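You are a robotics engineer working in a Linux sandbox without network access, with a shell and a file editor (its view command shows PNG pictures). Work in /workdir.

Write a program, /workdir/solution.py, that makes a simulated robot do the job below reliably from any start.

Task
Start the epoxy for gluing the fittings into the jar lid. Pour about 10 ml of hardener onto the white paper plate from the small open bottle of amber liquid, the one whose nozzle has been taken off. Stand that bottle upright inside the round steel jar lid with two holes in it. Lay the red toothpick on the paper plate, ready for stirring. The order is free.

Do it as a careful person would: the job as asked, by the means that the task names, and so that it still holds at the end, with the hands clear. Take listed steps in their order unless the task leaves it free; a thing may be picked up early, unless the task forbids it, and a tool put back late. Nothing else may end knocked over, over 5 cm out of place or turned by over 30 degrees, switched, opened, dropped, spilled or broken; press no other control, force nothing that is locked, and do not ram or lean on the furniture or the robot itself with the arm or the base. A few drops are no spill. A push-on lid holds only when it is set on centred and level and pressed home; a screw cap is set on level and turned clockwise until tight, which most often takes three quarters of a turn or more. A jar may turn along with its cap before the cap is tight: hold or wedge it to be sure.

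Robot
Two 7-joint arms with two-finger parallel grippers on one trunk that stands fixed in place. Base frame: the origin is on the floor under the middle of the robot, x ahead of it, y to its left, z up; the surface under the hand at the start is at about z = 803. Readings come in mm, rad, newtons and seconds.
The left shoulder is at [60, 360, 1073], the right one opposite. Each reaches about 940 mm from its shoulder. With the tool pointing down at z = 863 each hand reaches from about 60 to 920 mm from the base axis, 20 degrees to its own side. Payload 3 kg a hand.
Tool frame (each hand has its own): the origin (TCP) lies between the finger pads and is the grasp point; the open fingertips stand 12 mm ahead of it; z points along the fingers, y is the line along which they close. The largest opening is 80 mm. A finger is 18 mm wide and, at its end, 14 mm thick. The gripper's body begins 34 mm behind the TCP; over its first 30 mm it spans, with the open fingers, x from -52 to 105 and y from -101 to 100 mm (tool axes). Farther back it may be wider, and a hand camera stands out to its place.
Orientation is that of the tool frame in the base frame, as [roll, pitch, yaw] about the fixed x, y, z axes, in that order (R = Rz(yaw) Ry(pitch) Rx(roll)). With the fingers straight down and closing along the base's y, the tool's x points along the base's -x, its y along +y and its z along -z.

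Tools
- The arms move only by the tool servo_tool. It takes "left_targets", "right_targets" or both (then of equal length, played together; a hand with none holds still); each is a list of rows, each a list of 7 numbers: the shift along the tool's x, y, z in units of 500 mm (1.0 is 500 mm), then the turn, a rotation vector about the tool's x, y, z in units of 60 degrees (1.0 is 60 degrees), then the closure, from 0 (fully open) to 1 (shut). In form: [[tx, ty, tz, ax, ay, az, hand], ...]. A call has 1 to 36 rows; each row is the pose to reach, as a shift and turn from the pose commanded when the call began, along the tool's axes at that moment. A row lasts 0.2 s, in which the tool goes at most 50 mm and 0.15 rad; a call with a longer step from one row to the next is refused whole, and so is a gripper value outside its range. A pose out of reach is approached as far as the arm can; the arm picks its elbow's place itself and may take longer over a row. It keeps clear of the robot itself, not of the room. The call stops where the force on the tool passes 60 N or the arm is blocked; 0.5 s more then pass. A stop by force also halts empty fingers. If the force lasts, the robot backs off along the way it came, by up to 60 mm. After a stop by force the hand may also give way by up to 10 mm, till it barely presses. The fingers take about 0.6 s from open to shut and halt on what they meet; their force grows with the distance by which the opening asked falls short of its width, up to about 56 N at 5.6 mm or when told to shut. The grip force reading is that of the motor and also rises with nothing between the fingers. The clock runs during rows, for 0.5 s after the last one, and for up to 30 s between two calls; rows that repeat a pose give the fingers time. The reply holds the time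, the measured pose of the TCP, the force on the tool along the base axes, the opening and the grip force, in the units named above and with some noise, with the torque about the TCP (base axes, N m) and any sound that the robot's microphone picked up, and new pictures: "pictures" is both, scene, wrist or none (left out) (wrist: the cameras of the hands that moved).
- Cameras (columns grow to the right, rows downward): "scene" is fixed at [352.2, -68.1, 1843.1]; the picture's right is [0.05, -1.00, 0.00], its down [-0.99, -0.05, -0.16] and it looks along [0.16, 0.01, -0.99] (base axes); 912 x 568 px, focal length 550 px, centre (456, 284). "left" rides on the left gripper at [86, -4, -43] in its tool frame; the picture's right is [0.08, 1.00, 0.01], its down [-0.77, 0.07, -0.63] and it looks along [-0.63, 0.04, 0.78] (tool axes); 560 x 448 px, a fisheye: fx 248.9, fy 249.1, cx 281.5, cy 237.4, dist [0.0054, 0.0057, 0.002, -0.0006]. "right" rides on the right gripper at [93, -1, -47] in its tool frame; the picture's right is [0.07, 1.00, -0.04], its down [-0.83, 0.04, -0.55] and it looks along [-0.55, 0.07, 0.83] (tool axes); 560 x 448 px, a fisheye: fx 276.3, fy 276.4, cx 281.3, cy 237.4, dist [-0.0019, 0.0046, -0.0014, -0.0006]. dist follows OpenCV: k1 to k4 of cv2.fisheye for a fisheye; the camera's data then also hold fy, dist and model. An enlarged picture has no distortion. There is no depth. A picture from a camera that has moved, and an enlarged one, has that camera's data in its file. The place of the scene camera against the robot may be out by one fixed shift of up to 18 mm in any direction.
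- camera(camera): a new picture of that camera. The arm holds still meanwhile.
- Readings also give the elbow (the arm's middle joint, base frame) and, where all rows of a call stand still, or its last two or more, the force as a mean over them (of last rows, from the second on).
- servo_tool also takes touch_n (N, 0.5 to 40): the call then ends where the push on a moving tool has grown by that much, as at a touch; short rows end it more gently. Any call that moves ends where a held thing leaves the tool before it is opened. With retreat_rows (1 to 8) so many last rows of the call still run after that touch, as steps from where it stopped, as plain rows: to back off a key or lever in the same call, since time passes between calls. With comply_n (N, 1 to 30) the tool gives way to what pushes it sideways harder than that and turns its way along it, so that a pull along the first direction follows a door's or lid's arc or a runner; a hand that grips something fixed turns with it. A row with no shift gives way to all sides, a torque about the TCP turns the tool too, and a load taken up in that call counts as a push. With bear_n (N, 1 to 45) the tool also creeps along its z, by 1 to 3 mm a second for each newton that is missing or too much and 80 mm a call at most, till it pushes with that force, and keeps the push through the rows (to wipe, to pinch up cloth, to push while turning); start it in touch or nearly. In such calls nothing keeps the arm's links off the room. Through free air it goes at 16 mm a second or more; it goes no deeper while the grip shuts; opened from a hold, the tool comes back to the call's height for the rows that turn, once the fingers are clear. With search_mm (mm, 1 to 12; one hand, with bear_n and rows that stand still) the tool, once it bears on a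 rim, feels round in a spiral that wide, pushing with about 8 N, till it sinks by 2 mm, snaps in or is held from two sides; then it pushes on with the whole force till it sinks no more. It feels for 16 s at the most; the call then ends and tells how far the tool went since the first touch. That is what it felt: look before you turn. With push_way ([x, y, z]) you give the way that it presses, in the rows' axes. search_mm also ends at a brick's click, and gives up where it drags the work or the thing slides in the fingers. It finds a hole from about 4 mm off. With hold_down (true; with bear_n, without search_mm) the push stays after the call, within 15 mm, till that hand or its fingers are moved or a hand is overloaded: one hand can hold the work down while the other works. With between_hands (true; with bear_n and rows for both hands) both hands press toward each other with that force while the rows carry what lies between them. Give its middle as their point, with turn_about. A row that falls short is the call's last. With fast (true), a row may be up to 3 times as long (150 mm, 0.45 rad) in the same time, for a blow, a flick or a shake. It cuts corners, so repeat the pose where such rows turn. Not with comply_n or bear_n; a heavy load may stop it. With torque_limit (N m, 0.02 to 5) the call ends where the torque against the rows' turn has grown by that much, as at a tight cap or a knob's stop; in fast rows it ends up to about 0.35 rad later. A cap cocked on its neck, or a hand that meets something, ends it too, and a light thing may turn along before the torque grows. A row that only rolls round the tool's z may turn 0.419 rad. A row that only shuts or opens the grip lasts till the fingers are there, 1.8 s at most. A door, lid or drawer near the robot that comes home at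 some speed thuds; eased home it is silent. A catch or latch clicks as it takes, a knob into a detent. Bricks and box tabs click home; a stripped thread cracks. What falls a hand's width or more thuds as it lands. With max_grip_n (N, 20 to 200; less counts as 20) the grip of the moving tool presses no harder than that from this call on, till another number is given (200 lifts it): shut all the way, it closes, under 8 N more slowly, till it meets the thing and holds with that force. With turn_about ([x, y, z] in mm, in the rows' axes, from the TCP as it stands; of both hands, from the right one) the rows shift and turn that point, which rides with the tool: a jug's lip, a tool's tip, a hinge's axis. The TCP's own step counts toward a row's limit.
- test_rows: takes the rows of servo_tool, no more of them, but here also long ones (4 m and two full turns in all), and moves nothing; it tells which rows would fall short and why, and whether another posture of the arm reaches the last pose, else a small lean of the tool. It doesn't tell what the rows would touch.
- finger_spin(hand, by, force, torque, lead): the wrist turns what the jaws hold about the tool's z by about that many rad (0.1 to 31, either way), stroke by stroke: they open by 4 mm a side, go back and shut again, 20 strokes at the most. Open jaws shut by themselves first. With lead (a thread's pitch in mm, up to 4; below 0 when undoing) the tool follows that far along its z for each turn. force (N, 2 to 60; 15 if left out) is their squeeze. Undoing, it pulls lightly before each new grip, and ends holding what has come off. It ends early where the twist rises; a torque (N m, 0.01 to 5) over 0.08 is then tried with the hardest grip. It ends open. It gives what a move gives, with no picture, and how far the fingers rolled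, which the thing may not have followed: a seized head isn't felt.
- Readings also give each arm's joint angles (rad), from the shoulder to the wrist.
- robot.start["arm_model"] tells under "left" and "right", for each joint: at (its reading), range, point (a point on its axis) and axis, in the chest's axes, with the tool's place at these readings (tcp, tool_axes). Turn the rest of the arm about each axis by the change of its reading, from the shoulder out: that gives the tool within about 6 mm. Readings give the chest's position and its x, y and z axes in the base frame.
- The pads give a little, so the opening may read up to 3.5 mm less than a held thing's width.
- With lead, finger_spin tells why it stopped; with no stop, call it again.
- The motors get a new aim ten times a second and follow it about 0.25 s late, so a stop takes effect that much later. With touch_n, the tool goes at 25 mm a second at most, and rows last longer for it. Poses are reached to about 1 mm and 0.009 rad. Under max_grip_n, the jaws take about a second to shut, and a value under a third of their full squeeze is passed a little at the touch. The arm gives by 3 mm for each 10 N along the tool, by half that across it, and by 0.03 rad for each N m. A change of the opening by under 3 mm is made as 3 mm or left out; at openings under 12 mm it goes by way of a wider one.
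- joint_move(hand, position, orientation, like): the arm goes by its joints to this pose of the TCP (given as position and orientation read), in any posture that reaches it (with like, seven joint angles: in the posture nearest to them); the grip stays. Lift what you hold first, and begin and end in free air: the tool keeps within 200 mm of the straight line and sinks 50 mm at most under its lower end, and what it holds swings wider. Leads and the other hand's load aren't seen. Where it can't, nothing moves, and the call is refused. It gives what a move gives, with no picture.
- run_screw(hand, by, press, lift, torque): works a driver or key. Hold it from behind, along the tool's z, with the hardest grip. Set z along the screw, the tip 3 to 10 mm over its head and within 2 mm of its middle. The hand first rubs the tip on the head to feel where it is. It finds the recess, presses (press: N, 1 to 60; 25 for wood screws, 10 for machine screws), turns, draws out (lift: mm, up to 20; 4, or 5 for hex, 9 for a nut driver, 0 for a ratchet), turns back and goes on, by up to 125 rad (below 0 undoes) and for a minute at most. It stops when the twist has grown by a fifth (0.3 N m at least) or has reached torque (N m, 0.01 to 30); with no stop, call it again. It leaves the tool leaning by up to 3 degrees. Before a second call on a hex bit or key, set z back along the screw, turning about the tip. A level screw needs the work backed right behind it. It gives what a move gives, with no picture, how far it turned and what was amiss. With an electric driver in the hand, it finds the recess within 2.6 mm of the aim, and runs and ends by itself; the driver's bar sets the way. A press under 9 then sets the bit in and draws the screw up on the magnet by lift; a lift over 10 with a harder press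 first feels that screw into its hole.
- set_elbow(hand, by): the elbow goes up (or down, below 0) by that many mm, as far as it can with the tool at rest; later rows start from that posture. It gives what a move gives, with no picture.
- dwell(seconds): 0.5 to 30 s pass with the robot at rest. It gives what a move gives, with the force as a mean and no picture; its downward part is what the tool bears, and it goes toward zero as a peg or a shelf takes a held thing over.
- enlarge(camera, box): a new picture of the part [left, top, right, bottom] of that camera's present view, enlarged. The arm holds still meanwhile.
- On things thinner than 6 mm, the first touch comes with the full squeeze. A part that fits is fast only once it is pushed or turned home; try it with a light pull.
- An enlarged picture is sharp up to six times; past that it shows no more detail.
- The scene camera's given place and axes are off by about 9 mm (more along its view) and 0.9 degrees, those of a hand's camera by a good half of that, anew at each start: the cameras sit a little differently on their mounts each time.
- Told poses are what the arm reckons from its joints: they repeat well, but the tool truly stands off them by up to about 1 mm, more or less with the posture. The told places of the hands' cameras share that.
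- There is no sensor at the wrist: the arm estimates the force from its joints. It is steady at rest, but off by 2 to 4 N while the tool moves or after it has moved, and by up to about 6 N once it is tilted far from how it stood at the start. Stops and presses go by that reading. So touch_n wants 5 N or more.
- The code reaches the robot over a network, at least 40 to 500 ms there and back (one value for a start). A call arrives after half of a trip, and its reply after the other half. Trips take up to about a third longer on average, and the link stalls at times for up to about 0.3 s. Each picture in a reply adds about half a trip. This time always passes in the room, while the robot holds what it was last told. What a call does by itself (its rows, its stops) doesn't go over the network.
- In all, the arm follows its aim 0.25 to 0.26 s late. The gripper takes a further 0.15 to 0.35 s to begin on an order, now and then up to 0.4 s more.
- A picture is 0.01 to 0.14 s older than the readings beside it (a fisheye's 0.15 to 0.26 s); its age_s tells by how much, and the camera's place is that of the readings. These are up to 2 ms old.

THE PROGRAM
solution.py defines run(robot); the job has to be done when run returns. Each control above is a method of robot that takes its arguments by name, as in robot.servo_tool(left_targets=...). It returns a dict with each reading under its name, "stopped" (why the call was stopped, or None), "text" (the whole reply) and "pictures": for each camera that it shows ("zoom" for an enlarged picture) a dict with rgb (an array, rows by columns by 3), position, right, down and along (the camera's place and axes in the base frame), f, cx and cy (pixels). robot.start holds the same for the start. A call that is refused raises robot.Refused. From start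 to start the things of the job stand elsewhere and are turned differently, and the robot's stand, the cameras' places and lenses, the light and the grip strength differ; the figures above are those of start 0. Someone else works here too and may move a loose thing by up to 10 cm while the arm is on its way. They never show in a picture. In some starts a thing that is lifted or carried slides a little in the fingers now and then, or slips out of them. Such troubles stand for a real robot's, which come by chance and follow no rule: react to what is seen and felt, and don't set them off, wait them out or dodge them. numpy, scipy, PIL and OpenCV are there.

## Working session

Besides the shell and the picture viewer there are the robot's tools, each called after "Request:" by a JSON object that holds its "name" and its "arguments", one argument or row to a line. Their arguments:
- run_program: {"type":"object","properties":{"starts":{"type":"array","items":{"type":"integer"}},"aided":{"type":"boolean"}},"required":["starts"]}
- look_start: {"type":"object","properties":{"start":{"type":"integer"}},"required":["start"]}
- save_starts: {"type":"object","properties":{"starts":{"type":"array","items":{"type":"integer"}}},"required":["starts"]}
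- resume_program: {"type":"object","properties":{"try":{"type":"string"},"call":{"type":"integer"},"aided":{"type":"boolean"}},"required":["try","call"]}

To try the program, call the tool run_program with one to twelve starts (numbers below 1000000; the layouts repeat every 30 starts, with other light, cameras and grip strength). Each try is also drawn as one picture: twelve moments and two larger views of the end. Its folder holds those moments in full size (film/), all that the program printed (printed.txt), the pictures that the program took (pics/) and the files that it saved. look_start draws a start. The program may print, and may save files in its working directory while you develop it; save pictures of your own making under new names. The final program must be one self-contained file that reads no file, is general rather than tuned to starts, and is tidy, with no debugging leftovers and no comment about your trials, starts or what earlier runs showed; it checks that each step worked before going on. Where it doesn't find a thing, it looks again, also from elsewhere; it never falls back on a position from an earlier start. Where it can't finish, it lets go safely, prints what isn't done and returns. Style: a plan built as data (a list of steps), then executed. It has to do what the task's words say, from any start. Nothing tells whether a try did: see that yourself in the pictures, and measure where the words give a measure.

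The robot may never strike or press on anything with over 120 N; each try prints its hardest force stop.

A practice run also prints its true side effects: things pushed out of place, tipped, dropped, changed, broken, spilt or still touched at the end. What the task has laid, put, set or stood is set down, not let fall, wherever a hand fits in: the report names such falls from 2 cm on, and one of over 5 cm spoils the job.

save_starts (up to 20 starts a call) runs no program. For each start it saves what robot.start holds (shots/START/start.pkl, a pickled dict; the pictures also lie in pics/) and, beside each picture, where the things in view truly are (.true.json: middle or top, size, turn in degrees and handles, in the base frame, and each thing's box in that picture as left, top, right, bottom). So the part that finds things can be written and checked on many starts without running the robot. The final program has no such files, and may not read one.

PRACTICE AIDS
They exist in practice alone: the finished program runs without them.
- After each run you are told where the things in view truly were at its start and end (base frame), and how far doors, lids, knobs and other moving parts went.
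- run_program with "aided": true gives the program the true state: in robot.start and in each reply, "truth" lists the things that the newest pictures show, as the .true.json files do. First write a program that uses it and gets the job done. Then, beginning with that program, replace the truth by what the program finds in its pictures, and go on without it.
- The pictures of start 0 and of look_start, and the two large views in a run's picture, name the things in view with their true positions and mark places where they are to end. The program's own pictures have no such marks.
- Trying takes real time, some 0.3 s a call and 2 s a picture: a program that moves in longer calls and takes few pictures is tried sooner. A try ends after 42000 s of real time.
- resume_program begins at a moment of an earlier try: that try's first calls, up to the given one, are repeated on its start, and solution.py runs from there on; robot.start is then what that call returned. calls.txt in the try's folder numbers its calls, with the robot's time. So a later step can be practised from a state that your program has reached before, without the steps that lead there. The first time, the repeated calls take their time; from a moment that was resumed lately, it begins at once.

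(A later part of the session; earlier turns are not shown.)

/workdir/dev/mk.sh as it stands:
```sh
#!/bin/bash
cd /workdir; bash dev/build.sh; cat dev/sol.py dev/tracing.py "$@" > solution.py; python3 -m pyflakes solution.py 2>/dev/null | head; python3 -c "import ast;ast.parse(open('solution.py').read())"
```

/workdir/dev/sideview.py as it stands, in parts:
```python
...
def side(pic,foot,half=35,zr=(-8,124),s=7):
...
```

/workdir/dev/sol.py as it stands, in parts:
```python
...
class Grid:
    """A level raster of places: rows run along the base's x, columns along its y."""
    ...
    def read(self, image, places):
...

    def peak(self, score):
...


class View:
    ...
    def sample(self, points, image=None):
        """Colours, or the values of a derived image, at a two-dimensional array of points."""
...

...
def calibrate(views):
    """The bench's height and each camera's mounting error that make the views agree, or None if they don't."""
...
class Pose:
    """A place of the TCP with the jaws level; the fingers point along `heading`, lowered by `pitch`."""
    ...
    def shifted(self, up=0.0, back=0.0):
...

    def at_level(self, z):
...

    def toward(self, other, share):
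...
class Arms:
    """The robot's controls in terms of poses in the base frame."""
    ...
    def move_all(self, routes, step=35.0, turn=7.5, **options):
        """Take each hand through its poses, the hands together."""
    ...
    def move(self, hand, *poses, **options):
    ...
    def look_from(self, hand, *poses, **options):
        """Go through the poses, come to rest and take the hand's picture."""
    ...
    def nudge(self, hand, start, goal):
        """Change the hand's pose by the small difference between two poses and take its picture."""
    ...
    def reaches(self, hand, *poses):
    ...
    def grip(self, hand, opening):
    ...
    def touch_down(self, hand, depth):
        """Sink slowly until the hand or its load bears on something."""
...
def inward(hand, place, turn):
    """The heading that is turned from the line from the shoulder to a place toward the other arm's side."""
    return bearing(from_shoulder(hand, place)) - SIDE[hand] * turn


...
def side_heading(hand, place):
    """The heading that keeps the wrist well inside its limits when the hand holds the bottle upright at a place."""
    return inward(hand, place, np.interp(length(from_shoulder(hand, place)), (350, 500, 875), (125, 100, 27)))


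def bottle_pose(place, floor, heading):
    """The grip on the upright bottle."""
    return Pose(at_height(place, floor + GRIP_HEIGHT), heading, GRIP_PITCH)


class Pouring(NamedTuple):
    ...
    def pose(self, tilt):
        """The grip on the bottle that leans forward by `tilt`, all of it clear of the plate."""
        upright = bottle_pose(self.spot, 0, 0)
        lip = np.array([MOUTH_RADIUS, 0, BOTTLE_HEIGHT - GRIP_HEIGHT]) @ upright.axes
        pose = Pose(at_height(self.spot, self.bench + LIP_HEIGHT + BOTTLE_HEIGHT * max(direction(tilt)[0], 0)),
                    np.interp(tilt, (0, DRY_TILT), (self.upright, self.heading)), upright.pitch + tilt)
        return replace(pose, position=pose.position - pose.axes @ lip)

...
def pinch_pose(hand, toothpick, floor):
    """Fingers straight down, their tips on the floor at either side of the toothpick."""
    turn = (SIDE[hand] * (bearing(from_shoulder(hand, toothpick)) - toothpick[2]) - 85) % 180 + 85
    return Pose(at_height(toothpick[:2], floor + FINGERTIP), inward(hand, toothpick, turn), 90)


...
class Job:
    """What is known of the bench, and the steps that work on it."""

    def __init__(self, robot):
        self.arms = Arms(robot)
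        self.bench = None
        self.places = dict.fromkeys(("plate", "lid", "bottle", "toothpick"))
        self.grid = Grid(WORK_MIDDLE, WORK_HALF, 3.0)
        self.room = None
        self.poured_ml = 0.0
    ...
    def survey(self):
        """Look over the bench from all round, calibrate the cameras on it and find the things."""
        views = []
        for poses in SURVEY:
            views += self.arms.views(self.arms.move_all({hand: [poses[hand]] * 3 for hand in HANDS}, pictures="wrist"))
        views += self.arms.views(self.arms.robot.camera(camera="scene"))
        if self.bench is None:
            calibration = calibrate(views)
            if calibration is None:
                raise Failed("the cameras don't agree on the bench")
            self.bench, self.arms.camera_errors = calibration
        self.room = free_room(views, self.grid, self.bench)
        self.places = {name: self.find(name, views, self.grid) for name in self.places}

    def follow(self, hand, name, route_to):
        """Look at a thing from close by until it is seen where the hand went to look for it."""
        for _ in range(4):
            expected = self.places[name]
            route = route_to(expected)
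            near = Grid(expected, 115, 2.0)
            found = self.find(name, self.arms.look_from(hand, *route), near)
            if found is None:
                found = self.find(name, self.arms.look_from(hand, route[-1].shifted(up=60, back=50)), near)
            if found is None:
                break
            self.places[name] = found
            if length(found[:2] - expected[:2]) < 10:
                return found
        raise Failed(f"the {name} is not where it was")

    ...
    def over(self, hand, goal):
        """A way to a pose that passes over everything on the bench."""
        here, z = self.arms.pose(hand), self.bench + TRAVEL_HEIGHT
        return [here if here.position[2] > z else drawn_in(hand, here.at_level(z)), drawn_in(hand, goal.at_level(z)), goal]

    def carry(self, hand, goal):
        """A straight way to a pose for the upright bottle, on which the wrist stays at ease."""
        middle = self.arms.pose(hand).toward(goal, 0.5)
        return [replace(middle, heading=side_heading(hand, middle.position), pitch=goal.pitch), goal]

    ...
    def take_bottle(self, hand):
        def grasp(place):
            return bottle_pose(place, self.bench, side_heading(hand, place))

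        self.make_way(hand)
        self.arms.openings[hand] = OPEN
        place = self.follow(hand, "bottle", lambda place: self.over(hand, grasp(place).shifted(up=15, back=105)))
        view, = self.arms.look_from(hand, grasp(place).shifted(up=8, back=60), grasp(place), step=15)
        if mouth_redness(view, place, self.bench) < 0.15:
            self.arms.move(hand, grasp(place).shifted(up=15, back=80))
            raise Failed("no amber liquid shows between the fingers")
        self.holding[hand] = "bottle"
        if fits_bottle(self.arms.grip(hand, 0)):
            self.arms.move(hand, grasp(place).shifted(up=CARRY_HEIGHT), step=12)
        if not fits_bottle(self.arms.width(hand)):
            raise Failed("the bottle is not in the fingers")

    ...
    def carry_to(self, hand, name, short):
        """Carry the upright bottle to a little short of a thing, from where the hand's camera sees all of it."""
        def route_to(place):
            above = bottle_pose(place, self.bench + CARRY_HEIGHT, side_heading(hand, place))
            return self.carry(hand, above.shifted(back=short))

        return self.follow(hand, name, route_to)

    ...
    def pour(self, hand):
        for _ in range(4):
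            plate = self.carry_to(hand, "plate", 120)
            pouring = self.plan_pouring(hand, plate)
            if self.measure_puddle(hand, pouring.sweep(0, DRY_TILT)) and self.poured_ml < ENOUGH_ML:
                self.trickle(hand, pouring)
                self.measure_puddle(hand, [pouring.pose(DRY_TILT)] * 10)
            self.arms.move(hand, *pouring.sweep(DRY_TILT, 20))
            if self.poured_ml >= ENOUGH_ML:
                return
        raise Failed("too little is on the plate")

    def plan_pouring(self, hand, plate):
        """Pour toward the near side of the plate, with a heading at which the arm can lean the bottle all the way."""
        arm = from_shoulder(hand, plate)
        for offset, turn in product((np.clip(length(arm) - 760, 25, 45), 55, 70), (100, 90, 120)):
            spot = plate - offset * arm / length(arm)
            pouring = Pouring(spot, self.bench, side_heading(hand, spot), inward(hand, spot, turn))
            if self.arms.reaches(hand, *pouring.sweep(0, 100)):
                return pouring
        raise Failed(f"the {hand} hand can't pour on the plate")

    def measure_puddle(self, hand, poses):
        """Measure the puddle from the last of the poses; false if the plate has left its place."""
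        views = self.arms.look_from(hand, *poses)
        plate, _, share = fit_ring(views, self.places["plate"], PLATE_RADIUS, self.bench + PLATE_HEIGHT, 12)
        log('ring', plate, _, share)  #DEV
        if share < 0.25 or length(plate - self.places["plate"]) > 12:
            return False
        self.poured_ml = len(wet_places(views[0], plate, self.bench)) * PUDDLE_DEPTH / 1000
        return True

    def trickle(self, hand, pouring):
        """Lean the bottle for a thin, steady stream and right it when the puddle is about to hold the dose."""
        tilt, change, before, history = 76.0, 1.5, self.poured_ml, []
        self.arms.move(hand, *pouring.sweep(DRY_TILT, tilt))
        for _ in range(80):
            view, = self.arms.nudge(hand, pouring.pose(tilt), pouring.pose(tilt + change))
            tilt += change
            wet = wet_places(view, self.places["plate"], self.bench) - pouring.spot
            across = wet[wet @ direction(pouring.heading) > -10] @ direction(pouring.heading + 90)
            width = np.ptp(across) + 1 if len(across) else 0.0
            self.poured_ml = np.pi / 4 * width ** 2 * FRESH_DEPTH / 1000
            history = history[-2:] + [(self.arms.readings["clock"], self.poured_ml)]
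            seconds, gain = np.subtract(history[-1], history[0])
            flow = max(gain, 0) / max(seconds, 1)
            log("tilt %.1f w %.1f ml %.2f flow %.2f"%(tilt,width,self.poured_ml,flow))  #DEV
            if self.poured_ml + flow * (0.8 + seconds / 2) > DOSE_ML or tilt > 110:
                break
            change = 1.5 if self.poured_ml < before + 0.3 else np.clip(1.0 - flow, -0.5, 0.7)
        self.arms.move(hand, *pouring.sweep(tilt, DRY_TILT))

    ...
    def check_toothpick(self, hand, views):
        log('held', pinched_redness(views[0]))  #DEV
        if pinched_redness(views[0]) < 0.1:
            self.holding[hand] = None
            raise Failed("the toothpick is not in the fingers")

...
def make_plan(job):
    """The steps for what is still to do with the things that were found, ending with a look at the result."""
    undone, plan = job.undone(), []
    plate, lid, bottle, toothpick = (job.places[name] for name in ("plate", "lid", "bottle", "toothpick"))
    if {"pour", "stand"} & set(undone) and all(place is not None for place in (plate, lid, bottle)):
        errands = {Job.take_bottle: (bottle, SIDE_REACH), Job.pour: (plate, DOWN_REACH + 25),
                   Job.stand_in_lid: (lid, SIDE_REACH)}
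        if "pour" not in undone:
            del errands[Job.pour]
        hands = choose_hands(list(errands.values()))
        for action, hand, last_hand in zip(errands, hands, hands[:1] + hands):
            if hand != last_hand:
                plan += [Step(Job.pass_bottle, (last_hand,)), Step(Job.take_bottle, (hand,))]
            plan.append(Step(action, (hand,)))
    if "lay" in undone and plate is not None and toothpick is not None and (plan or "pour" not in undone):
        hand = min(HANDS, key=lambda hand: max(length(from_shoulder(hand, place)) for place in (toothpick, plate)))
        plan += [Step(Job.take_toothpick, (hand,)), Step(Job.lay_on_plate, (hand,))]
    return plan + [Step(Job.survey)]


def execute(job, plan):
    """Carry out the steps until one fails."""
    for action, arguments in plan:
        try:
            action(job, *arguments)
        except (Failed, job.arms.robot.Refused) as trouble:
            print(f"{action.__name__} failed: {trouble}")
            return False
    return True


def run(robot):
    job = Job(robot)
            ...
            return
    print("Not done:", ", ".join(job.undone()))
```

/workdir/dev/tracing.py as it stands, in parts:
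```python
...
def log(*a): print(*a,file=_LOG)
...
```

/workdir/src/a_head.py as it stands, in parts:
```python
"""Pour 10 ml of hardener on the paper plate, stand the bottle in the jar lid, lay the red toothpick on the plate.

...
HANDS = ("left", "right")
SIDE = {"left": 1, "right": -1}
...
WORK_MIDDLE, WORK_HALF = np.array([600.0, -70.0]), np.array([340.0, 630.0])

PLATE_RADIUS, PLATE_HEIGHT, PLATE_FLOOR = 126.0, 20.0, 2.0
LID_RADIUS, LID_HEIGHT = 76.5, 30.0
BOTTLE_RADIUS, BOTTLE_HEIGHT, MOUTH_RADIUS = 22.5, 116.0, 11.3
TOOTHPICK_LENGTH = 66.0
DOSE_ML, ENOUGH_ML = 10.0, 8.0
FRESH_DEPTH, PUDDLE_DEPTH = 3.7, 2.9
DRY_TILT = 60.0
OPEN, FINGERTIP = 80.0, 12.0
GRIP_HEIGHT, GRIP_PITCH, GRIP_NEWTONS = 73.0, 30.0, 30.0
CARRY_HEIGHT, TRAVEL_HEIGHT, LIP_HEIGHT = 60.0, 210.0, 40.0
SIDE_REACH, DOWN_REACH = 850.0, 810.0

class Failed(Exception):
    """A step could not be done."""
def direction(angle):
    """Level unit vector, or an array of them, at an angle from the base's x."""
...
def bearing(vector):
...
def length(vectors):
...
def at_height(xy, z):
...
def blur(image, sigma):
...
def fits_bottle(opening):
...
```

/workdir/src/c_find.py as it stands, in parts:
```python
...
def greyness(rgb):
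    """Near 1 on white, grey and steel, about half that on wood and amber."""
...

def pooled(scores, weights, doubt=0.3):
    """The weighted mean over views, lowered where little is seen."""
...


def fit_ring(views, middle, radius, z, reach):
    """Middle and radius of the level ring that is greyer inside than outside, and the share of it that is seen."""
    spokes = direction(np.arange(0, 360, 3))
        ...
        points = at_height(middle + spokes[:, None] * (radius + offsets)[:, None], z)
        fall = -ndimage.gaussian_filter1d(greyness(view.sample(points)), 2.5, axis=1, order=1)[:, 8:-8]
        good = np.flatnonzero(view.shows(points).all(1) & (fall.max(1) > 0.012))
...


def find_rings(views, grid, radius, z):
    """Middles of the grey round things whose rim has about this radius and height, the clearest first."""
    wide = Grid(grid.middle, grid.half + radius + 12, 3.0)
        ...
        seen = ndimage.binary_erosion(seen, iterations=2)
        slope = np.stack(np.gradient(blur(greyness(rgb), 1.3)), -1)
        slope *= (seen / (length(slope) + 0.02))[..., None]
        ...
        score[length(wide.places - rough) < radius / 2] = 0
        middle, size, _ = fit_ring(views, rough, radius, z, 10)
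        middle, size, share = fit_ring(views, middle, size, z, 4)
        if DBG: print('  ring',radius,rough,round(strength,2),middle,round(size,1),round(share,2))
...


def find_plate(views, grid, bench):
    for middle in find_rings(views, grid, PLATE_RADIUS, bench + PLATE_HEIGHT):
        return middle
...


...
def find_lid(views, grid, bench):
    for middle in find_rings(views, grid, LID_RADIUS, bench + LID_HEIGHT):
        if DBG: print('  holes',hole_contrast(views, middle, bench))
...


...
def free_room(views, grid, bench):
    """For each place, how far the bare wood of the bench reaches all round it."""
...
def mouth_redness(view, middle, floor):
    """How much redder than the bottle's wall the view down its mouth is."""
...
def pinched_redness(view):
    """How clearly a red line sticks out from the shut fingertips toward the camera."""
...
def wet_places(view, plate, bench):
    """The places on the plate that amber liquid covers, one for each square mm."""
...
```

View /workdir/view/b.png

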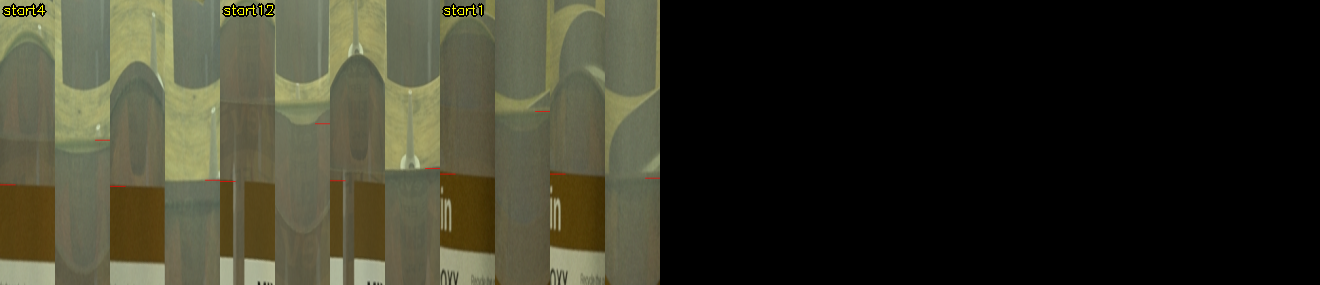

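View /workdir/view/a.png

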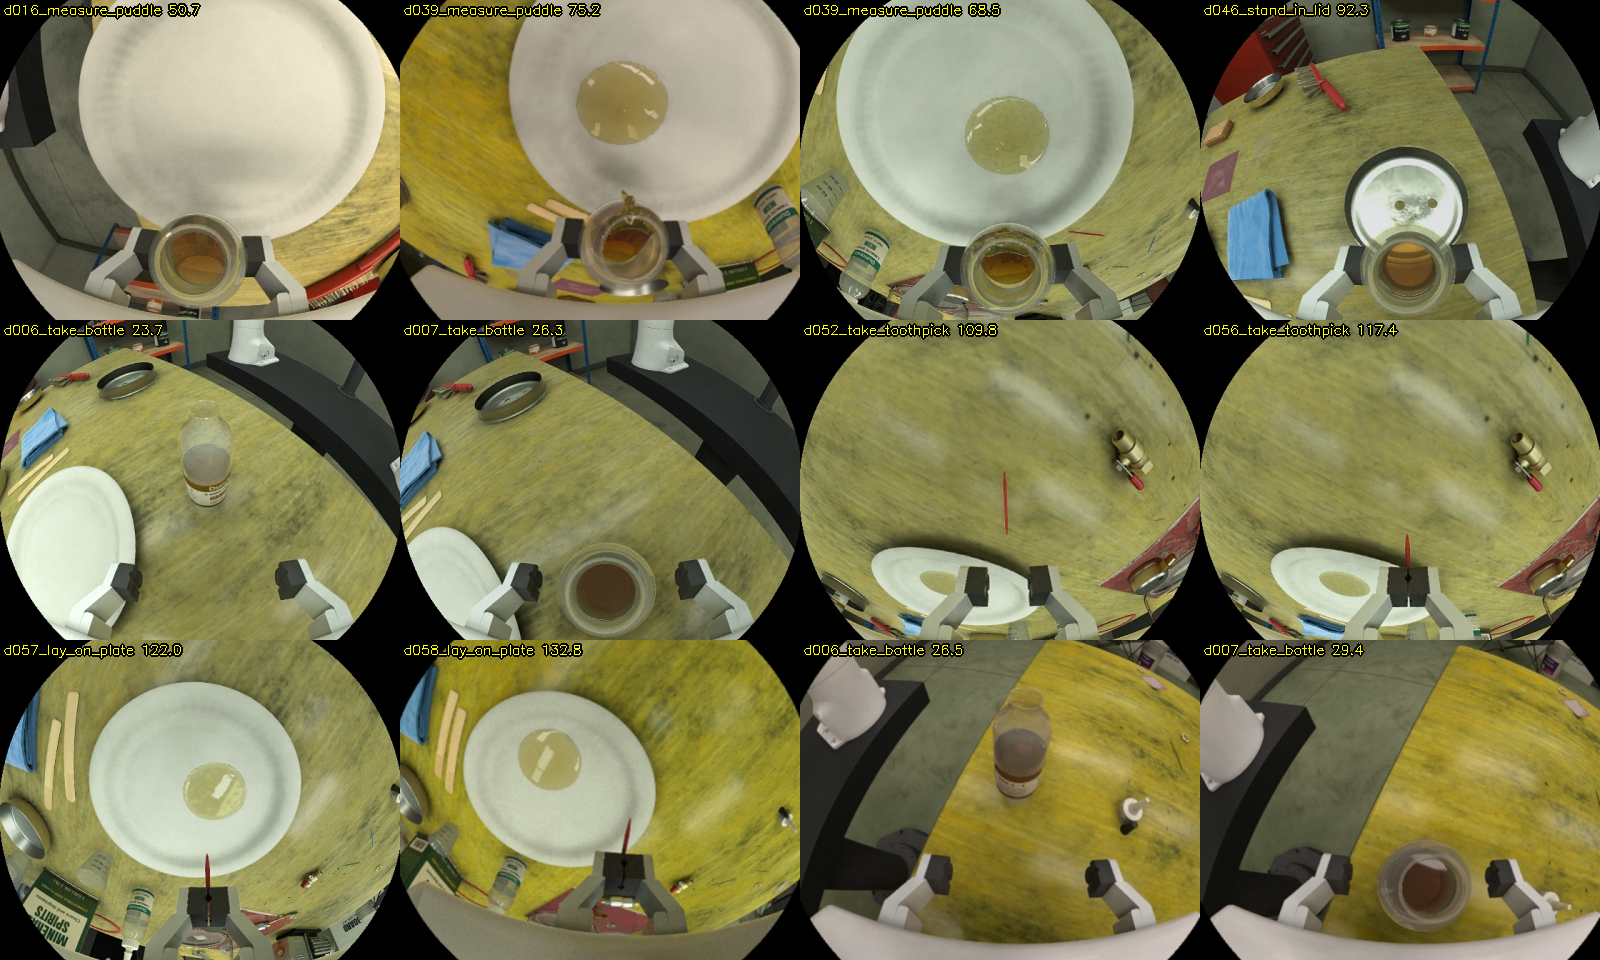

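```bash
cd /workdir; python3 - <<'E'
s=open('src/c_find.py').read()
s=s.replace('''def pooled(''','''def whiteness(rgb):
    """Higher on white paper than on wood or on anything darker."""
    return greyness(rgb) + 0.25 * np.log(rgb.mean(-1) + 30)


def pooled(''')
s=s.replace('''def fit_ring(views, middle, radius, z, reach):
    """Middle and radius of the level ring that is greyer inside than outside, and the share of it that is seen."""''','''def fit_ring(views, shade, middle, radius, z, reach):
    """Middle and radius of the level ring inside which `shade` is higher, and the share of it that is seen."""''').replace("gaussian_filter1d(greyness(view.sample(points))","gaussian_filter1d(shade(view.sample(points))")
s=s.replace("def find_rings(views, grid, radius, z):","def find_rings(views, shade, grid, radius, z):").replace("Middles of the grey round things","Middles of the round things").replace("np.gradient(blur(greyness(rgb), 1.3))","np.gradient(blur(shade(rgb), 1.3))").replace("fit_ring(views, rough,","fit_ring(views, shade, rough,").replace("fit_ring(views, middle, size","fit_ring(views, shade, middle, size")
s=s.replace("find_rings(views, grid, PLATE","find_rings(views, whiteness, grid, PLATE").replace("find_rings(views, grid, LID","find_rings(views, greyness, grid, LID")
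open('src/c_find.py','w').write(s)
s=open('src/a_head.py').read()
s=s.replace("126.0, 20.0, 2.0","125.5, 18.5, 1.0").replace("850.0, 810.0","850.0, 790.0").replace("76.5, 30.0","76.5, 29.0")
open('src/a_head.py','w').write(s)
E
cat > src/e_job.py <<'E'
# ---------------------------------------------------------------- postures

SURVEY = [
    {"left": Pose(np.array([560.0, 260, 1090]), -100, 52), "right": Pose(np.array([540.0, -360, 1090]), 100, 52)},
    {"left": Pose(np.array([640.0, 130, 1060]), -165, 55), "right": Pose(np.array([660.0, -200, 1060]), 165, 55)},
    {"left": Pose(np.array([520.0, 440, 1050]), -80, 25), "right": Pose(np.array([520.0, -500, 1050]), 80, 25)},
]
ASIDE = {hand: Pose(np.array([480.0, 560 * side, 1100]), -90 * side, 55) for hand, side in SIDE.items()}


def from_shoulder(hand, place):
    return np.asarray(place)[..., :2] - (60, 360 * SIDE[hand])


def stretch(hand, place):
    return length(from_shoulder(hand, place))


def inward(hand, place, turn):
    """The heading that is turned from the line from the shoulder to a place toward the other arm's side."""
    return bearing(from_shoulder(hand, place)) - SIDE[hand] * turn


def drawn_in(hand, pose):
    """The pose, brought toward the shoulder if it is farther out than a raised hand reaches."""
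    arm = from_shoulder(hand, pose.position)
    return replace(pose, position=pose.position + at_height(arm * min(730 / length(arm) - 1, 0), 0.0))


def side_heading(hand, place):
    """The heading that keeps the wrist well inside its limits when the hand holds the bottle upright at a place."""
    return inward(hand, place, np.interp(stretch(hand, place), (350, 500, 875), (125, 100, 27)))


def bottle_pose(hand, place, floor):
    """The grip on the upright bottle."""
    return Pose(at_height(place, floor + GRIP_HEIGHT), side_heading(hand, place), GRIP_PITCH)


def pinch_pose(hand, toothpick, floor):
    """Fingers straight down, their tips on the floor at either side of the toothpick."""
    turn = (SIDE[hand] * (bearing(from_shoulder(hand, toothpick)) - toothpick[2]) - 85) % 180 + 85
    return Pose(at_height(toothpick[:2], floor + FINGERTIP), inward(hand, toothpick, turn), 90)


class Pouring(NamedTuple):
    """Over which spot a hand holds the bottle's lip, and with which heading it pours."""
    hand: str
    spot: np.ndarray
    bench: float
    heading: float

    def pose(self, tilt):
        """The grip on the bottle that leans forward by `tilt`, all of it clear of the plate."""
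        upright = bottle_pose(self.hand, self.spot, 0)
        lip = at_height(MOUTH_RADIUS * direction(upright.heading), BOTTLE_HEIGHT - GRIP_HEIGHT) @ upright.axes
        pose = Pose(at_height(self.spot, self.bench + LIP_HEIGHT + BOTTLE_HEIGHT * max(direction(tilt)[0], 0)),
                    np.interp(tilt, (0, DRY_TILT), (upright.heading, self.heading)), upright.pitch + tilt)
        return replace(pose, position=pose.position - pose.axes @ lip)

    def sweep(self, first, last):
        return [self.pose(tilt) for tilt in np.linspace(first, last, int(abs(last - first) / 7) + 2)[1:]]


# ---------------------------------------------------------------- the job

FINDERS = {"plate": find_plate, "lid": find_lid, "bottle": find_bottle, "toothpick": find_toothpick}


class Job:
    """What is known of the bench, and the steps that work on it."""

    def __init__(self, robot):
        self.arms = Arms(robot)
        self.grid = Grid(WORK_MIDDLE, WORK_HALF, 3.0)
        self.bench = self.room = None
        self.places = dict.fromkeys(FINDERS)
        self.holding = dict.fromkeys(HANDS)
        self.poured_ml = 0.0

    # -------- looking

    def find_again(self, name, views):
        """Look for a thing as far round its last place as someone may have moved it."""
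        place = self.places[name]
        return None if place is None else FINDERS[name](views, Grid(place, 115, 2.0), self.bench)

    def survey(self):
        """Look over the bench from all round, calibrate the cameras on it and find the things."""
        views = []
        for poses in SURVEY:
            views += self.arms.views(self.arms.move_all({hand: [poses[hand]] * 3 for hand in HANDS}, pictures="wrist"))
        views += self.arms.views(self.arms.robot.camera(camera="scene"))
        if self.bench is None:
            calibration = calibrate(views)
            if calibration is None:
                raise Failed("the cameras don't agree on the bench")
            self.bench, self.arms.camera_errors = calibration
        self.room = free_room(views, self.grid, self.bench)
        for name, find in FINDERS.items():
            place = self.find_again(name, views)
            self.places[name] = find(views, self.grid, self.bench) if place is None else place

    def follow(self, hand, name, route_to):
        """Look at a thing from close by until it is seen where the hand went to look. Gives its place and the view."""
        for _ in range(4):
            expected = self.places[name]
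            route = route_to(expected)
            for poses in (route, [drawn_in(hand, route[-1].shifted(up=70, back=40))]):
                views = self.arms.look_from(hand, *poses)
                found = self.find_again(name, views)
                if found is not None:
                    break
            else:
                break
            self.places[name] = found
            if length(found[:2] - expected[:2]) < 10:
                return found, views[0]
        raise Failed(f"the {name} is not where it was")

    def lies_in(self, name, holder, radius):
        thing, holder = self.places[name], self.places[holder]
        return thing is not None and holder is not None and length(thing[:2] - holder) < radius

    def undone(self):
        parts = {"pour": self.poured_ml >= ENOUGH_ML,
                 "stand": self.lies_in("bottle", "lid", LID_RADIUS - BOTTLE_RADIUS),
                 "lay": self.lies_in("toothpick", "plate", PLATE_RADIUS - TOOTHPICK_LENGTH / 2)}
        return [part for part, done in parts.items() if not done]

    # -------- ways

    def raised(self, hand, pose):
        return drawn_in(hand, pose.at_level(max(self.bench + TRAVEL_HEIGHT, pose.position[2])))

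    def over(self, hand, goal):
        """A way to a pose that passes over everything on the bench."""
        return [self.raised(hand, self.arms.pose(hand)), self.raised(hand, goal), goal]

    def carry(self, hand, goal):
        """A straight way to a pose for the upright bottle, on which the wrist stays at ease."""
        middle = self.arms.pose(hand).toward(goal, 0.5)
        return [replace(middle, heading=side_heading(hand, middle.position), pitch=goal.pitch), goal]

    def make_way(self, hand):
        other = HANDS[1 - HANDS.index(hand)]
        self.arms.move(other, ASIDE[other])

    # -------- the bottle

    def take_bottle(self, hand):
        def route_to(place):
            return self.over(hand, bottle_pose(hand, place, self.bench).shifted(up=15, back=105))

        self.make_way(hand)
        self.arms.openings[hand] = OPEN
        place, _ = self.follow(hand, "bottle", route_to)
        grasp = bottle_pose(hand, place, self.bench)
        view, = self.arms.look_from(hand, grasp.shifted(up=8, back=60), grasp, step=15)
        log('mouth', mouth_redness(view, place, self.bench))  #DEV
        if mouth_redness(view, place, self.bench) < 0.15:
            self.arms.move(hand, grasp.shifted(up=15, back=80))
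            raise Failed("no amber liquid shows between the fingers")
        self.holding[hand] = "bottle"
        if fits_bottle(self.arms.grip(hand, 0)):
            self.arms.move(hand, grasp.shifted(up=CARRY_HEIGHT), step=12)
        if not fits_bottle(self.arms.width(hand)):
            raise Failed("the bottle is not in the fingers")

    def carry_to(self, hand, name, short):
        """Carry the upright bottle to a little short of a thing, from where the hand's camera sees all of it."""
        def route_to(place):
            return self.carry(hand, bottle_pose(hand, place, self.bench + CARRY_HEIGHT).shifted(back=short))

        return self.follow(hand, name, route_to)[0]

    def stand_bottle(self, hand, place):
        pose = bottle_pose(hand, place, self.bench)
        self.arms.move(hand, *self.carry(hand, pose.shifted(up=CARRY_HEIGHT)), pose.shifted(up=20), step=20)
        self.arms.touch_down(hand, 34)
        self.arms.grip(hand, OPEN)
        self.holding[hand], self.places["bottle"] = None, place
        away = self.arms.pose(hand).shifted(up=25, back=70)
        self.arms.move(hand, away, self.raised(hand, away), step=20)

    def stand_in_lid(self, hand):
        self.stand_bottle(hand, self.carry_to(hand, "lid", 110))

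    # -------- pouring

    def pour(self, hand):
        for _ in range(4):
            pouring = self.plan_pouring(hand, self.carry_to(hand, "plate", 140))
            if self.measure_puddle(hand, pouring.sweep(0, DRY_TILT)) and self.poured_ml < ENOUGH_ML:
                self.trickle(hand, pouring)
                self.measure_puddle(hand, [pouring.pose(DRY_TILT)])
            self.arms.move(hand, *pouring.sweep(DRY_TILT, 20))
            if self.poured_ml >= ENOUGH_ML:
                return
        raise Failed("too little is on the plate")

    def plan_pouring(self, hand, plate):
        """Pour toward the near side of the plate, with a heading at which the arm can lean the bottle all the way."""
        arm = from_shoulder(hand, plate)
        for offset, turn in product((np.clip(length(arm) - 760, 25, 45), 55, 70), (100, 90, 120)):
            spot = plate - offset * arm / length(arm)
            pouring = Pouring(hand, spot, self.bench, inward(hand, spot, turn))
            if self.arms.reaches(hand, *pouring.sweep(0, 100)):
                return pouring
        raise Failed(f"the {hand} hand can't pour on the plate")

    def measure_puddle(self, hand, poses):
        """Measure the puddle from the last of the poses; false if the plate has left its place."""
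        views = self.arms.look_from(hand, *poses)
        plate, _, share = fit_ring(views, whiteness, self.places["plate"], PLATE_RADIUS, self.bench + PLATE_HEIGHT, 12)
        log('ring', plate, _, share)  #DEV
        if share < 0.25 or length(plate - self.places["plate"]) > 12:
            return False
        self.poured_ml = len(wet_places(views[0], plate, self.bench)) * PUDDLE_DEPTH / 1000
        return True

    def trickle(self, hand, pouring):
        """Lean the bottle for a thin, steady stream and right it when the puddle is about to hold the dose."""
        tilt, before, history = 78.0, self.poured_ml, []
        self.arms.move(hand, *pouring.sweep(DRY_TILT, tilt))
        pose, change = pouring.pose(tilt), 1.5
        for count in range(80):
            tilt += change
            last, pose = pose, pouring.pose(tilt).shifted(up=2.0 * (count % 2))
            view, = self.arms.nudge(hand, last, pose)
            wet = wet_places(view, self.places["plate"], self.bench) - pouring.spot
            across = wet[wet @ direction(pouring.heading) > -10] @ direction(pouring.heading + 90)
            width = np.ptp(across) + 1 if len(across) else 0.0
            self.poured_ml = np.pi / 4 * width ** 2 * FRESH_DEPTH / 1000
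            history = history[-2:] + [(self.arms.readings["clock"], self.poured_ml)]
            seconds, gain = np.subtract(history[-1], history[0])
            flow = max(gain, 0) / max(seconds, 1)
            log("tilt %.1f w %.1f ml %.2f flow %.2f t %.1f"%(tilt,width,self.poured_ml,flow,history[-1][0]))  #DEV
            if self.poured_ml + flow * (0.8 + seconds / 2) > DOSE_ML or tilt > 110:
                break
            change = 1.5 if self.poured_ml < before + 0.3 else np.clip(0.9 - flow, -0.5, 0.7)
        self.arms.move(hand, *pouring.sweep(tilt, DRY_TILT))

    # -------- the toothpick

    def take_toothpick(self, hand):
        def route_to(place):
            return self.over(hand, pinch_pose(hand, place, self.bench).shifted(up=60))

        self.make_way(hand)
        self.arms.openings[hand] = 22
        place, _ = self.follow(hand, "toothpick", route_to)
        heading = self.arms.pose(hand).heading
        pinch = replace(pinch_pose(hand, place, self.bench), heading=heading + (place[2] - heading + 90) % 180 - 90)
        self.arms.move(hand, pinch.shifted(up=30), pinch.shifted(up=6), step=15)
        self.arms.touch_down(hand, 18)
        self.arms.grip(hand, 0)
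        self.holding[hand] = "toothpick"
        self.check_pinch(self.arms.look_from(hand, pinch.shifted(up=CARRY_HEIGHT), step=12)[0])

    def check_pinch(self, view):
        log('held', pinched_redness(view))  #DEV
        if pinched_redness(view) < 0.2:
            self.holding[view.camera] = None
            raise Failed("the toothpick is not in the fingers")

    def lay_toothpick(self, hand, place, floor):
        pose = pinch_pose(hand, place, floor)
        above = pose.shifted(up=CARRY_HEIGHT)
        self.arms.move(hand, drawn_in(hand, above.shifted(up=40)), above, pose.shifted(up=8), step=20)
        self.arms.touch_down(hand, 20)
        self.arms.grip(hand, 14)
        self.holding[hand], self.places["toothpick"] = None, place
        self.arms.move(hand, above, self.raised(hand, above))

    def lay_on_plate(self, hand):
        """Lay the toothpick on the flat of the plate, where the fingers stay out of the puddle."""
        def route_to(plate):
            return self.over(hand, drawn_in(hand, Pose(at_height(plate, self.bench + 140), inward(hand, plate, 120), 90)))

        plate, view = self.follow(hand, "plate", route_to)
        self.check_pinch(view)
        wet = wet_places(view, plate, self.bench)
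        wet = wet[::7] if len(wet) else plate[None]
        grid = Grid(plate, 54, 3.0)
        clearance = length(grid.places[..., None, :] - wet).min(-1)
        off_middle = length(grid.places - plate)
        spot, _ = grid.peak(np.minimum(clearance, 34) - 0.05 * off_middle - 10 * np.maximum(off_middle - 54, 0)
                            - 0.5 * np.maximum(stretch(hand, grid.places) - DOWN_REACH + 15, 0))
        self.lay_toothpick(hand, np.append(spot, bearing(spot - wet.mean(0)) + 90), self.bench + PLATE_FLOOR)

    # -------- setting down on the bench

    def set_down(self, hand, cost):
        """Set what the hand holds on the bare piece of bench at which the cost is least."""
        spot, _ = self.grid.peak(20 * np.minimum(self.room, 60) - cost)
        if self.holding[hand] == "bottle":
            self.stand_bottle(hand, spot)
        else:
            self.lay_toothpick(hand, np.append(spot, 0.0), self.bench)

    def pass_on(self, hand):
        """Leave what the hand holds where the other one reaches it."""
        self.set_down(hand, np.maximum(*(stretch(arm, self.grid.places) for arm in HANDS)))

    def let_go(self):
        """Set down what the hands still hold, and raise them."""
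        for hand in HANDS:
            here = self.arms.pose(hand)
            if self.holding[hand] == "toothpick" or self.holding[hand] and self.arms.width(hand) > MOUTH_RADIUS:
                self.set_down(hand, length(self.grid.places - here.position[:2])
                              + 2 * np.abs(stretch(hand, self.grid.places) - 550))
            elif self.bench is not None:
                self.arms.grip(hand, OPEN)
                self.holding[hand] = None
                self.arms.move(hand, self.raised(hand, here))


# ---------------------------------------------------------------- the plan

class Step(NamedTuple):
    action: Callable
    arguments: tuple = ()


def with_hands(errands):
    """Steps for (action, place, reach) errands with one thing, the first of which takes it.

    The hands are chosen to be in reach, to change seldom and to stretch little.
    """
    def cost(hands):
        over = np.array([stretch(hand, place) - reach for hand, (_, place, reach) in zip(hands, errands)])
        return 100 * over.clip(0).sum() + 500 * sum(a != b for a, b in zip(hands, hands[1:])) + over.max()

    hands, steps = min(product(HANDS, repeat=len(errands)), key=cost), []
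    for (action, _, _), hand, last_hand in zip(errands, hands, hands[:1] + hands):
        if hand != last_hand:
            steps += [Step(Job.pass_on, (last_hand,)), Step(errands[0][0], (hand,))]
        steps.append(Step(action, (hand,)))
    return steps


def make_plan(job):
    """The steps for what is still to do with the things that were found, ending with a look at the result."""
    undone, plan = job.undone(), []
    plate, lid, bottle, toothpick = (job.places[name] for name in ("plate", "lid", "bottle", "toothpick"))
    if {"pour", "stand"} & set(undone) and all(place is not None for place in (plate, lid, bottle)):
        pour = [(Job.pour, plate, DOWN_REACH + 25)] if "pour" in undone else []
        plan += with_hands([(Job.take_bottle, bottle, SIDE_REACH), *pour, (Job.stand_in_lid, lid, SIDE_REACH)])
    if "lay" in undone and plate is not None and toothpick is not None and (plan or "pour" not in undone):
        plan += with_hands([(Job.take_toothpick, toothpick, DOWN_REACH), (Job.lay_on_plate, plate, DOWN_REACH + 40)])
    return plan + [Step(Job.survey)]


def execute(job, plan):
    """Carry out the steps until one fails."""
    for action, arguments in plan:
        try:
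            action(job, *arguments)
        except (Failed, job.arms.robot.Refused) as trouble:
            print(f"{action.__name__} failed: {trouble}")
            return False
    return True


def run(robot):
    job = Job(robot)
    for _ in range(4):
        if not execute(job, make_plan(job)):
            execute(job, [Step(Job.let_go), Step(Job.survey)])
        if not job.undone():
            return
    print("Not done:", ", ".join(job.undone()))
E
cat > dev/x_dry.py <<'E'

# ======== dev: no liquid poured
def trickle(job,hand,pouring): job.fake=True
_mp=Job.measure_puddle
def measure_puddle(job,hand,poses):
    r=_mp(job,hand,poses)
    if getattr(job,'fake',0): job.poured_ml=10
    return r
Job.trickle=trickle; Job.measure_puddle=measure_puddle
E
bash dev/mk.sh dev/x_dry.py; timeout 500 python3 dev/t_find.py pl | sed 's/\[nan nan\]//g; s/ [0-9.]*s//g' | paste - - | cut -c1-170
```

```text
0 p [772.4 -16.3] [-1.6 -0.3] l [ 430.3 -241.8] [ 0.3 -0.8]	2 p [731.3 -12.6]  l [ 475.2 -140.4] 
3 p [ 564.  -270.9] [0.  1.1] l [720.7 160.9] [-2.3 -1.1]	6 p [ 717.4 -120.8] [-1.6  0.2] l [ 365.6 -548.6] [-0.4  2.4]
9 p [744.6 -67. ] [-1.4 -1. ] l [ 525.1 -503.6] [-0.9  1.4]	10 p [721.3   4.3] [-1.7 -0.7] l [ 525.2 -379.7] [-1.8 -0.7]
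11 p [721.4  23.4] [-1.6  0.4] l [ 463.9 -232.8] [ 0.9 -0.8]	12 p [494.3 -73.2]  l [731.3  90.4] 
13 p [662.9  29.9]  l [ 478.8 -392.3] 	14 p [643.2  72.7] [-0.8 -0.3] l [ 431.3 -288.5] [ 0.3 -1.5]
15 p [ 481.6 -444.8] [0.6 2.2] l [743.8   0.6] [-3.2 -0.4]	16 p [ 482.4 -411.3] [-1.6  1.7] l [694.   17.1] [-3.  -2.9]
17 p [717.5  19.9] [-1.5 -0.1] l [ 434.9 -225.7] [-0.1 -1.7]	18 p [743.  -53.6]  l [ 523.5 -357.1] 
19 p [740.6 -75.5] [-2.4  1.5] l [ 504.4 -377.5] [-1.6 -0.5]	20 p [767.4 -53.5] [-1.6 -0.5] l [ 528.1 -254.6] [-1.9 -0.6]
21 p [682.9 -85.1] [-1.1 -0.1] l [ 378.  -430.8] [ 4.  -2.8]	22 p [580.8  13.4]  l [ 477.  -304.3] 
23 p [ 428.9 -450.7] [0.9 2.3] l [681.  -41.8] [-2.  -0.8]	24 p [698.1  17.9]  l [ 433.  -128.3] 
25 p [736.1 -80.6] [-1.9  0.4] l [ 532.3 -327.7] [-1.7 -0.7]	26 p [726.  -59.3]  l [ 418.9 -304.1] 
27 p [ 503.7 -112. ]  l [742.1 118.6] 	28 p [755.9 -22. ] [-1.1  0. ] l [ 479.9 -286.6] [-0.1 -2.6]
29 p [708.3 -44.9] [-0.7 -0.9] l [ 477.7 -422. ] [ 0.7 -1. ]	31 p [792.9 -19.9] [-2.1  0.1] l [ 459.7 -373.9] [-0.3 -0.9]
34 p [746.2  62.4] [-0.8 -1.6] l [ 533.5 -291.2] [-0.5 -1.2]	35 p [777.1 -86.2] [-2.9 -1.2] l [ 430.5 -384.6] [-2.5 -1.6]
37 p [685.4 132.5] [-1.6 -0.5] l [ 451. -227.] [-1. -2.]	38 p [ 601.3 -296.9] [0.3 0.1] l [792.2  80.3] [-1.8 -2.7]
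```

Request:
{"name": "run_program", "arguments": {
  "starts": [2,6,9,13,18,21,22,23,24,26,27,38]
}}

```text
start 2: the program ran to its end; ended at 122 s after 42 calls; force stops 0; side effects: none; picture: runs/017_start2/film.png
truly, at the start (base frame, mm): 
truly, at the end (base frame, mm): 
truly, parts that move: red valve lever turns from 90 (shut) to 0 (open) degrees: 24 at the start, 24 to 24 on the way, 24 at the end
Not done: stand

start 6: the program ran to its end; ended at 109 s after 40 calls; force stops 0; side effects: none; picture: runs/017_start6/film.png
truly, at the start (base frame, mm): 
truly, at the end (base frame, mm): 
take_bottle failed: no amber liquid shows between the fingers
take_bottle failed: no amber liquid shows between the fingers
take_bottle failed: no amber liquid shows between the fingers
Not done: pour, stand, lay

start 9: the program ran to its end; ended at 89 s after 40 calls; force stops 0; side effects: none; picture: runs/017_start9/film.png
truly, at the start (base frame, mm): epoxy hardener bottle middle [545.0, 375.0, 848.0], turned 9.0 degrees; paper plate middle [746.0, -66.0, 800.0], turned -71.0 degrees; steel jar lid middle [526.0, -505.0, 805.0], turned -90.0 degrees; red toothpick middle [521.0, 70.0, 791.0], turned -107.0 degrees; hardener tip cap middle [558.0, 243.0, 802.0], turned -89.0 degrees; hardener nozzle middle [557.0, 264.0, 811.0], turned -89.0 degrees; blue shop towel middle [771.0, -345.0, 802.0], its own corners [[709.0, -286.0, 793.0], [705.0, -297.0, 798.0], [690.0, -308.0, 800.0], [709.0, -286.0, 808.0]], 29% lying open; blue toothpick middle [640.0, 308.0, 791.0], turned -137.0 degrees; wooden mixing stick middle [814.0, -208.0, 791.0], turned 4.0 degrees; wooden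 mixing stick middle [830.0, -234.0, 791.0], turned -3.0 degrees; green toothpick middle [720.0, 324.0, 791.0], turned -58.0 degrees; brass ball valve middle [785.0, 237.0, 798.0], turned -89.0 degrees; red valve lever middle [797.0, 224.0, 803.0], turned to 24.0 degrees (shut 90.0, open 0.0); resin tip cap middle [900.0, 21.0, 929.0], turned -158.0 degrees; resin nozzle middle [900.0, 21.0, 915.0], turned -158.0 degrees
truly, at the end (base frame, mm): 
truly, parts that move: red valve lever turns from 90 (shut) to 0 (open) degrees: 24 at the start, 24 to 24 on the way, 24 at the end
take_bottle failed: no amber liquid shows between the fingers
take_bottle failed: no amber liquid shows between the fingers
take_bottle failed: no amber liquid shows between the fingers
Not done: pour, stand, lay

start 13: the program ran to its end; ended at 105 s after 34 calls; force stops 0; side effects: none; picture: runs/017_start13/film.png
truly, at the start (base frame, mm): 
truly, at the end (base frame, mm): 
truly, parts that move: red valve lever turns from 90 (shut) to 0 (open) degrees: 24 at the start, 24 to 24 on the way, 24 at the end

start 18: the program ran to its end; ended at 107 s after 34 calls; force stops 0; side effects: none; picture: runs/017_start18/film.png
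truly, at the start (base frame, mm): 
truly, at the end (base frame, mm): 
truly, parts that move: red valve lever turns from 90 (shut) to 0 (open) degrees: 24 at the start, 24 to 24 on the way, 24 at the end

start 21: the program ran to its end; ended at 108 s after 35 calls; force stops 0; side effects: none; picture: runs/017_start21/film.png
truly, at the start (base frame, mm): 
truly, at the end (base frame, mm): 
truly, parts that move: red valve lever turns from 90 (shut) to 0 (open) degrees: 24 at the start, 24 to 24 on the way, 24 at the end

start 22: the program ran to its end; ended at 95 s after 34 calls; force stops 0; side effects: none; picture: runs/017_start22/film.png
truly, at the start (base frame, mm): 
truly, at the end (base frame, mm): epoxy hardener bottle middle [477.0, -305.0, 860.0], turned -153.0 degrees; paper plate middle [581.0, 13.0, 810.0], turned 95.0 degrees; steel jar lid middle [477.0, -303.0, 815.0], turned -168.0 degrees; red toothpick middle [547.0, 3.0, 802.0], turned -75.0 degrees; green toothpick middle [570.0, 376.0, 801.0], turned -38.0 degrees; hardener nozzle middle [483.0, 296.0, 821.0], turned -86.0 degrees; blue toothpick middle [569.0, 318.0, 801.0], turned -35.0 degrees; hardener tip cap middle [484.0, 275.0, 811.0], turned -86.0 degrees; hand brush middle [677.0, -559.0, 818.0], turned -47.0 degrees; brass ball valve middle [711.0, 282.0, 808.0], turned -86.0 degrees; sandpaper scrap middle [536.0, 679.0, 800.0], its own corners [[495.0, 673.0, 800.0], [532.0, 637.0, 805.0], [578.0, 684.0, 802.0], [540.0, 720.0, 802.0]], 100% lying open; red valve lever middle [724.0, 269.0, 812.0], turned to 24.0 degrees (shut 90.0, open 0.0); blue shop towel middle [728.0, -300.0, 811.0], its own corners [[662.0, -245.0, 803.0],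 [659.0, -256.0, 808.0], [645.0, -268.0, 809.0], [663.0, -245.0, 818.0]], 29% lying open; wooden mixing stick middle [731.0, -198.0, 800.0], turned 0.0 degrees; red inlet cap middle [930.0, 583.0, 945.0], turned -86.0 degrees
truly, parts that move: red valve lever turns from 90 (shut) to 0 (open) degrees: 24 at the start, 24 to 24 on the way, 24 at the end

start 23: the program ran to its end; ended at 133 s after 42 calls; force stops 0; side effects: none; picture: runs/017_start23/film.png
truly, at the start (base frame, mm): epoxy hardener bottle middle [540.0, 179.0, 866.0], turned -171.0 degrees; paper plate middle [428.0, -453.0, 818.0], turned -105.0 degrees; steel jar lid middle [683.0, -41.0, 823.0], turned -59.0 degrees; red toothpick middle [643.0, 111.0, 809.0], turned 9.0 degrees; red valve lever middle [764.0, 212.0, 821.0], turned to 24.0 degrees (shut 90.0, open 0.0); brass ball valve middle [753.0, 226.0, 816.0], turned -94.0 degrees; hardener tip cap middle [527.0, 252.0, 819.0], turned -94.0 degrees; hardener nozzle middle [529.0, 273.0, 829.0], turned -94.0 degrees; blue toothpick middle [693.0, 290.0, 809.0], turned -66.0 degrees; resin tip cap middle [903.0, 9.0, 947.0], turned -126.0 degrees; resin nozzle middle [903.0, 9.0, 933.0], turned -126.0 degrees; blue shop towel middle [687.0, -352.0, 819.0], its own corners [[630.0, -288.0, 811.0], [626.0, -299.0, 816.0], [609.0, -308.0, 817.0], [631.0, -288.0, 826.0]], 29% lying open; green toothpick middle [725.0, 385.0, 809.0], turned -137.0 degrees; epoxy resin bottle middle [903.0, 9.0, 866.0], turned -126.0 degrees; vacuum gauge middle [955.0, 131.0, 827.0], turned -161.0 degrees; air hose coupler middle [928.0, 234.0, 821.0], turned -104.0 degrees
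truly, at the end (base frame, mm): epoxy hardener bottle middle [684.0, -40.0, 868.0], turned 172.0 degrees; paper plate middle [428.0, -453.0, 818.0], turned -105.0 degrees; steel jar lid middle [684.0, -40.0, 823.0], turned -59.0 degrees; red toothpick middle [396.0, -458.0, 810.0], turned -74.0 degrees; hardener nozzle middle [529.0, 273.0, 829.0], turned -94.0 degrees; hardener tip cap middle [527.0, 252.0, 819.0], turned -94.0 degrees; blue shop towel middle [687.0, -352.0, 819.0], its own corners [[630.0, -288.0, 811.0], [626.0, -299.0, 816.0], [609.0, -308.0, 817.0], [631.0, -288.0, 826.0]], 29% lying open; green toothpick middle [725.0, 385.0, 809.0], turned -137.0 degrees; hand brush middle [640.0, -707.0, 826.0], turned -121.0 degrees; blue toothpick middle [693.0, 290.0, 809.0], turned -66.0 degrees; sandpaper scrap middle [636.0, 644.0, 809.0], its own corners [[594.0, 644.0, 808.0], [626.0, 604.0, 813.0], [678.0, 644.0, 810.0], [646.0, 685.0, 810.0]], 100% lying open; brass ball valve middle [753.0, 226.0, 816.0], turned -94.0 degrees; red valve lever middle [764.0, 212.0, 821.0], turned to 24.0 degrees (shut 90.0, open 0.0); fresh sandpaper middle [860.0, -520.0, 808.0], its own corners [[788.0, -464.0, 808.0], [791.0, -579.0, 808.0], [931.0, -575.0, 808.0], [928.0, -460.0, 808.0]], 100% lying open; steel solvent dish middle [839.0, -356.0, 824.0], turned -67.0 degrees; wooden mixing stick middle [770.0, -249.0, 809.0], turned 2.0 degrees
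truly, parts that move: red valve lever turns from 90 (shut) to 0 (open) degrees: 24 at the start, 24 to 24 on the way, 24 at the end
Not done: stand

start 24: the program ran to its end; ended at 120 s after 42 calls; force stops 0; side effects: none; picture: runs/017_start24/film.png
truly, at the start (base frame, mm): 
truly, at the end (base frame, mm): 
truly, parts that move: red valve lever turns from 90 (shut) to 0 (open) degrees: 24 at the start, 24 to 24 on the way, 24 at the end
Not done: stand

start 26: the program ran to its end; ended at 183 s after 61 calls; force stops 0; side effects: none; picture: runs/017_start26/film.png
truly, at the start (base frame, mm): 
truly, at the end (base frame, mm): 
truly, parts that move: red valve lever turns from 90 (shut) to 0 (open) degrees: 24 at the start, 24 to 24 on the way, 24 at the end
stand_in_lid failed: the lid is not where it was
stand_in_lid failed: the lid is not where it was
stand_in_lid failed: the lid is not where it was
Not done: stand, lay

start 27: the program ran to its end; ended at 100 s after 34 calls; force stops 0; side effects: none; picture: runs/017_start27/film.png
truly, at the start (base frame, mm): 
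truly, at the end (base frame, mm): 
truly, parts that move: red valve lever turns from 90 (shut) to 0 (open) degrees: 24 at the start, 24 to 24 on the way, 24 at the end

start 38: the program ran to its end; ended at 138 s after 43 calls; force stops 0; side effects: none; picture: runs/017_start38/film.png
truly, at the start (base frame, mm): 
truly, at the end (base frame, mm): 
truly, parts that move: red valve lever turns from 90 (shut) to 0 (open) degrees: 24 at the start, 24 to 24 on the way, 24 at the end
```

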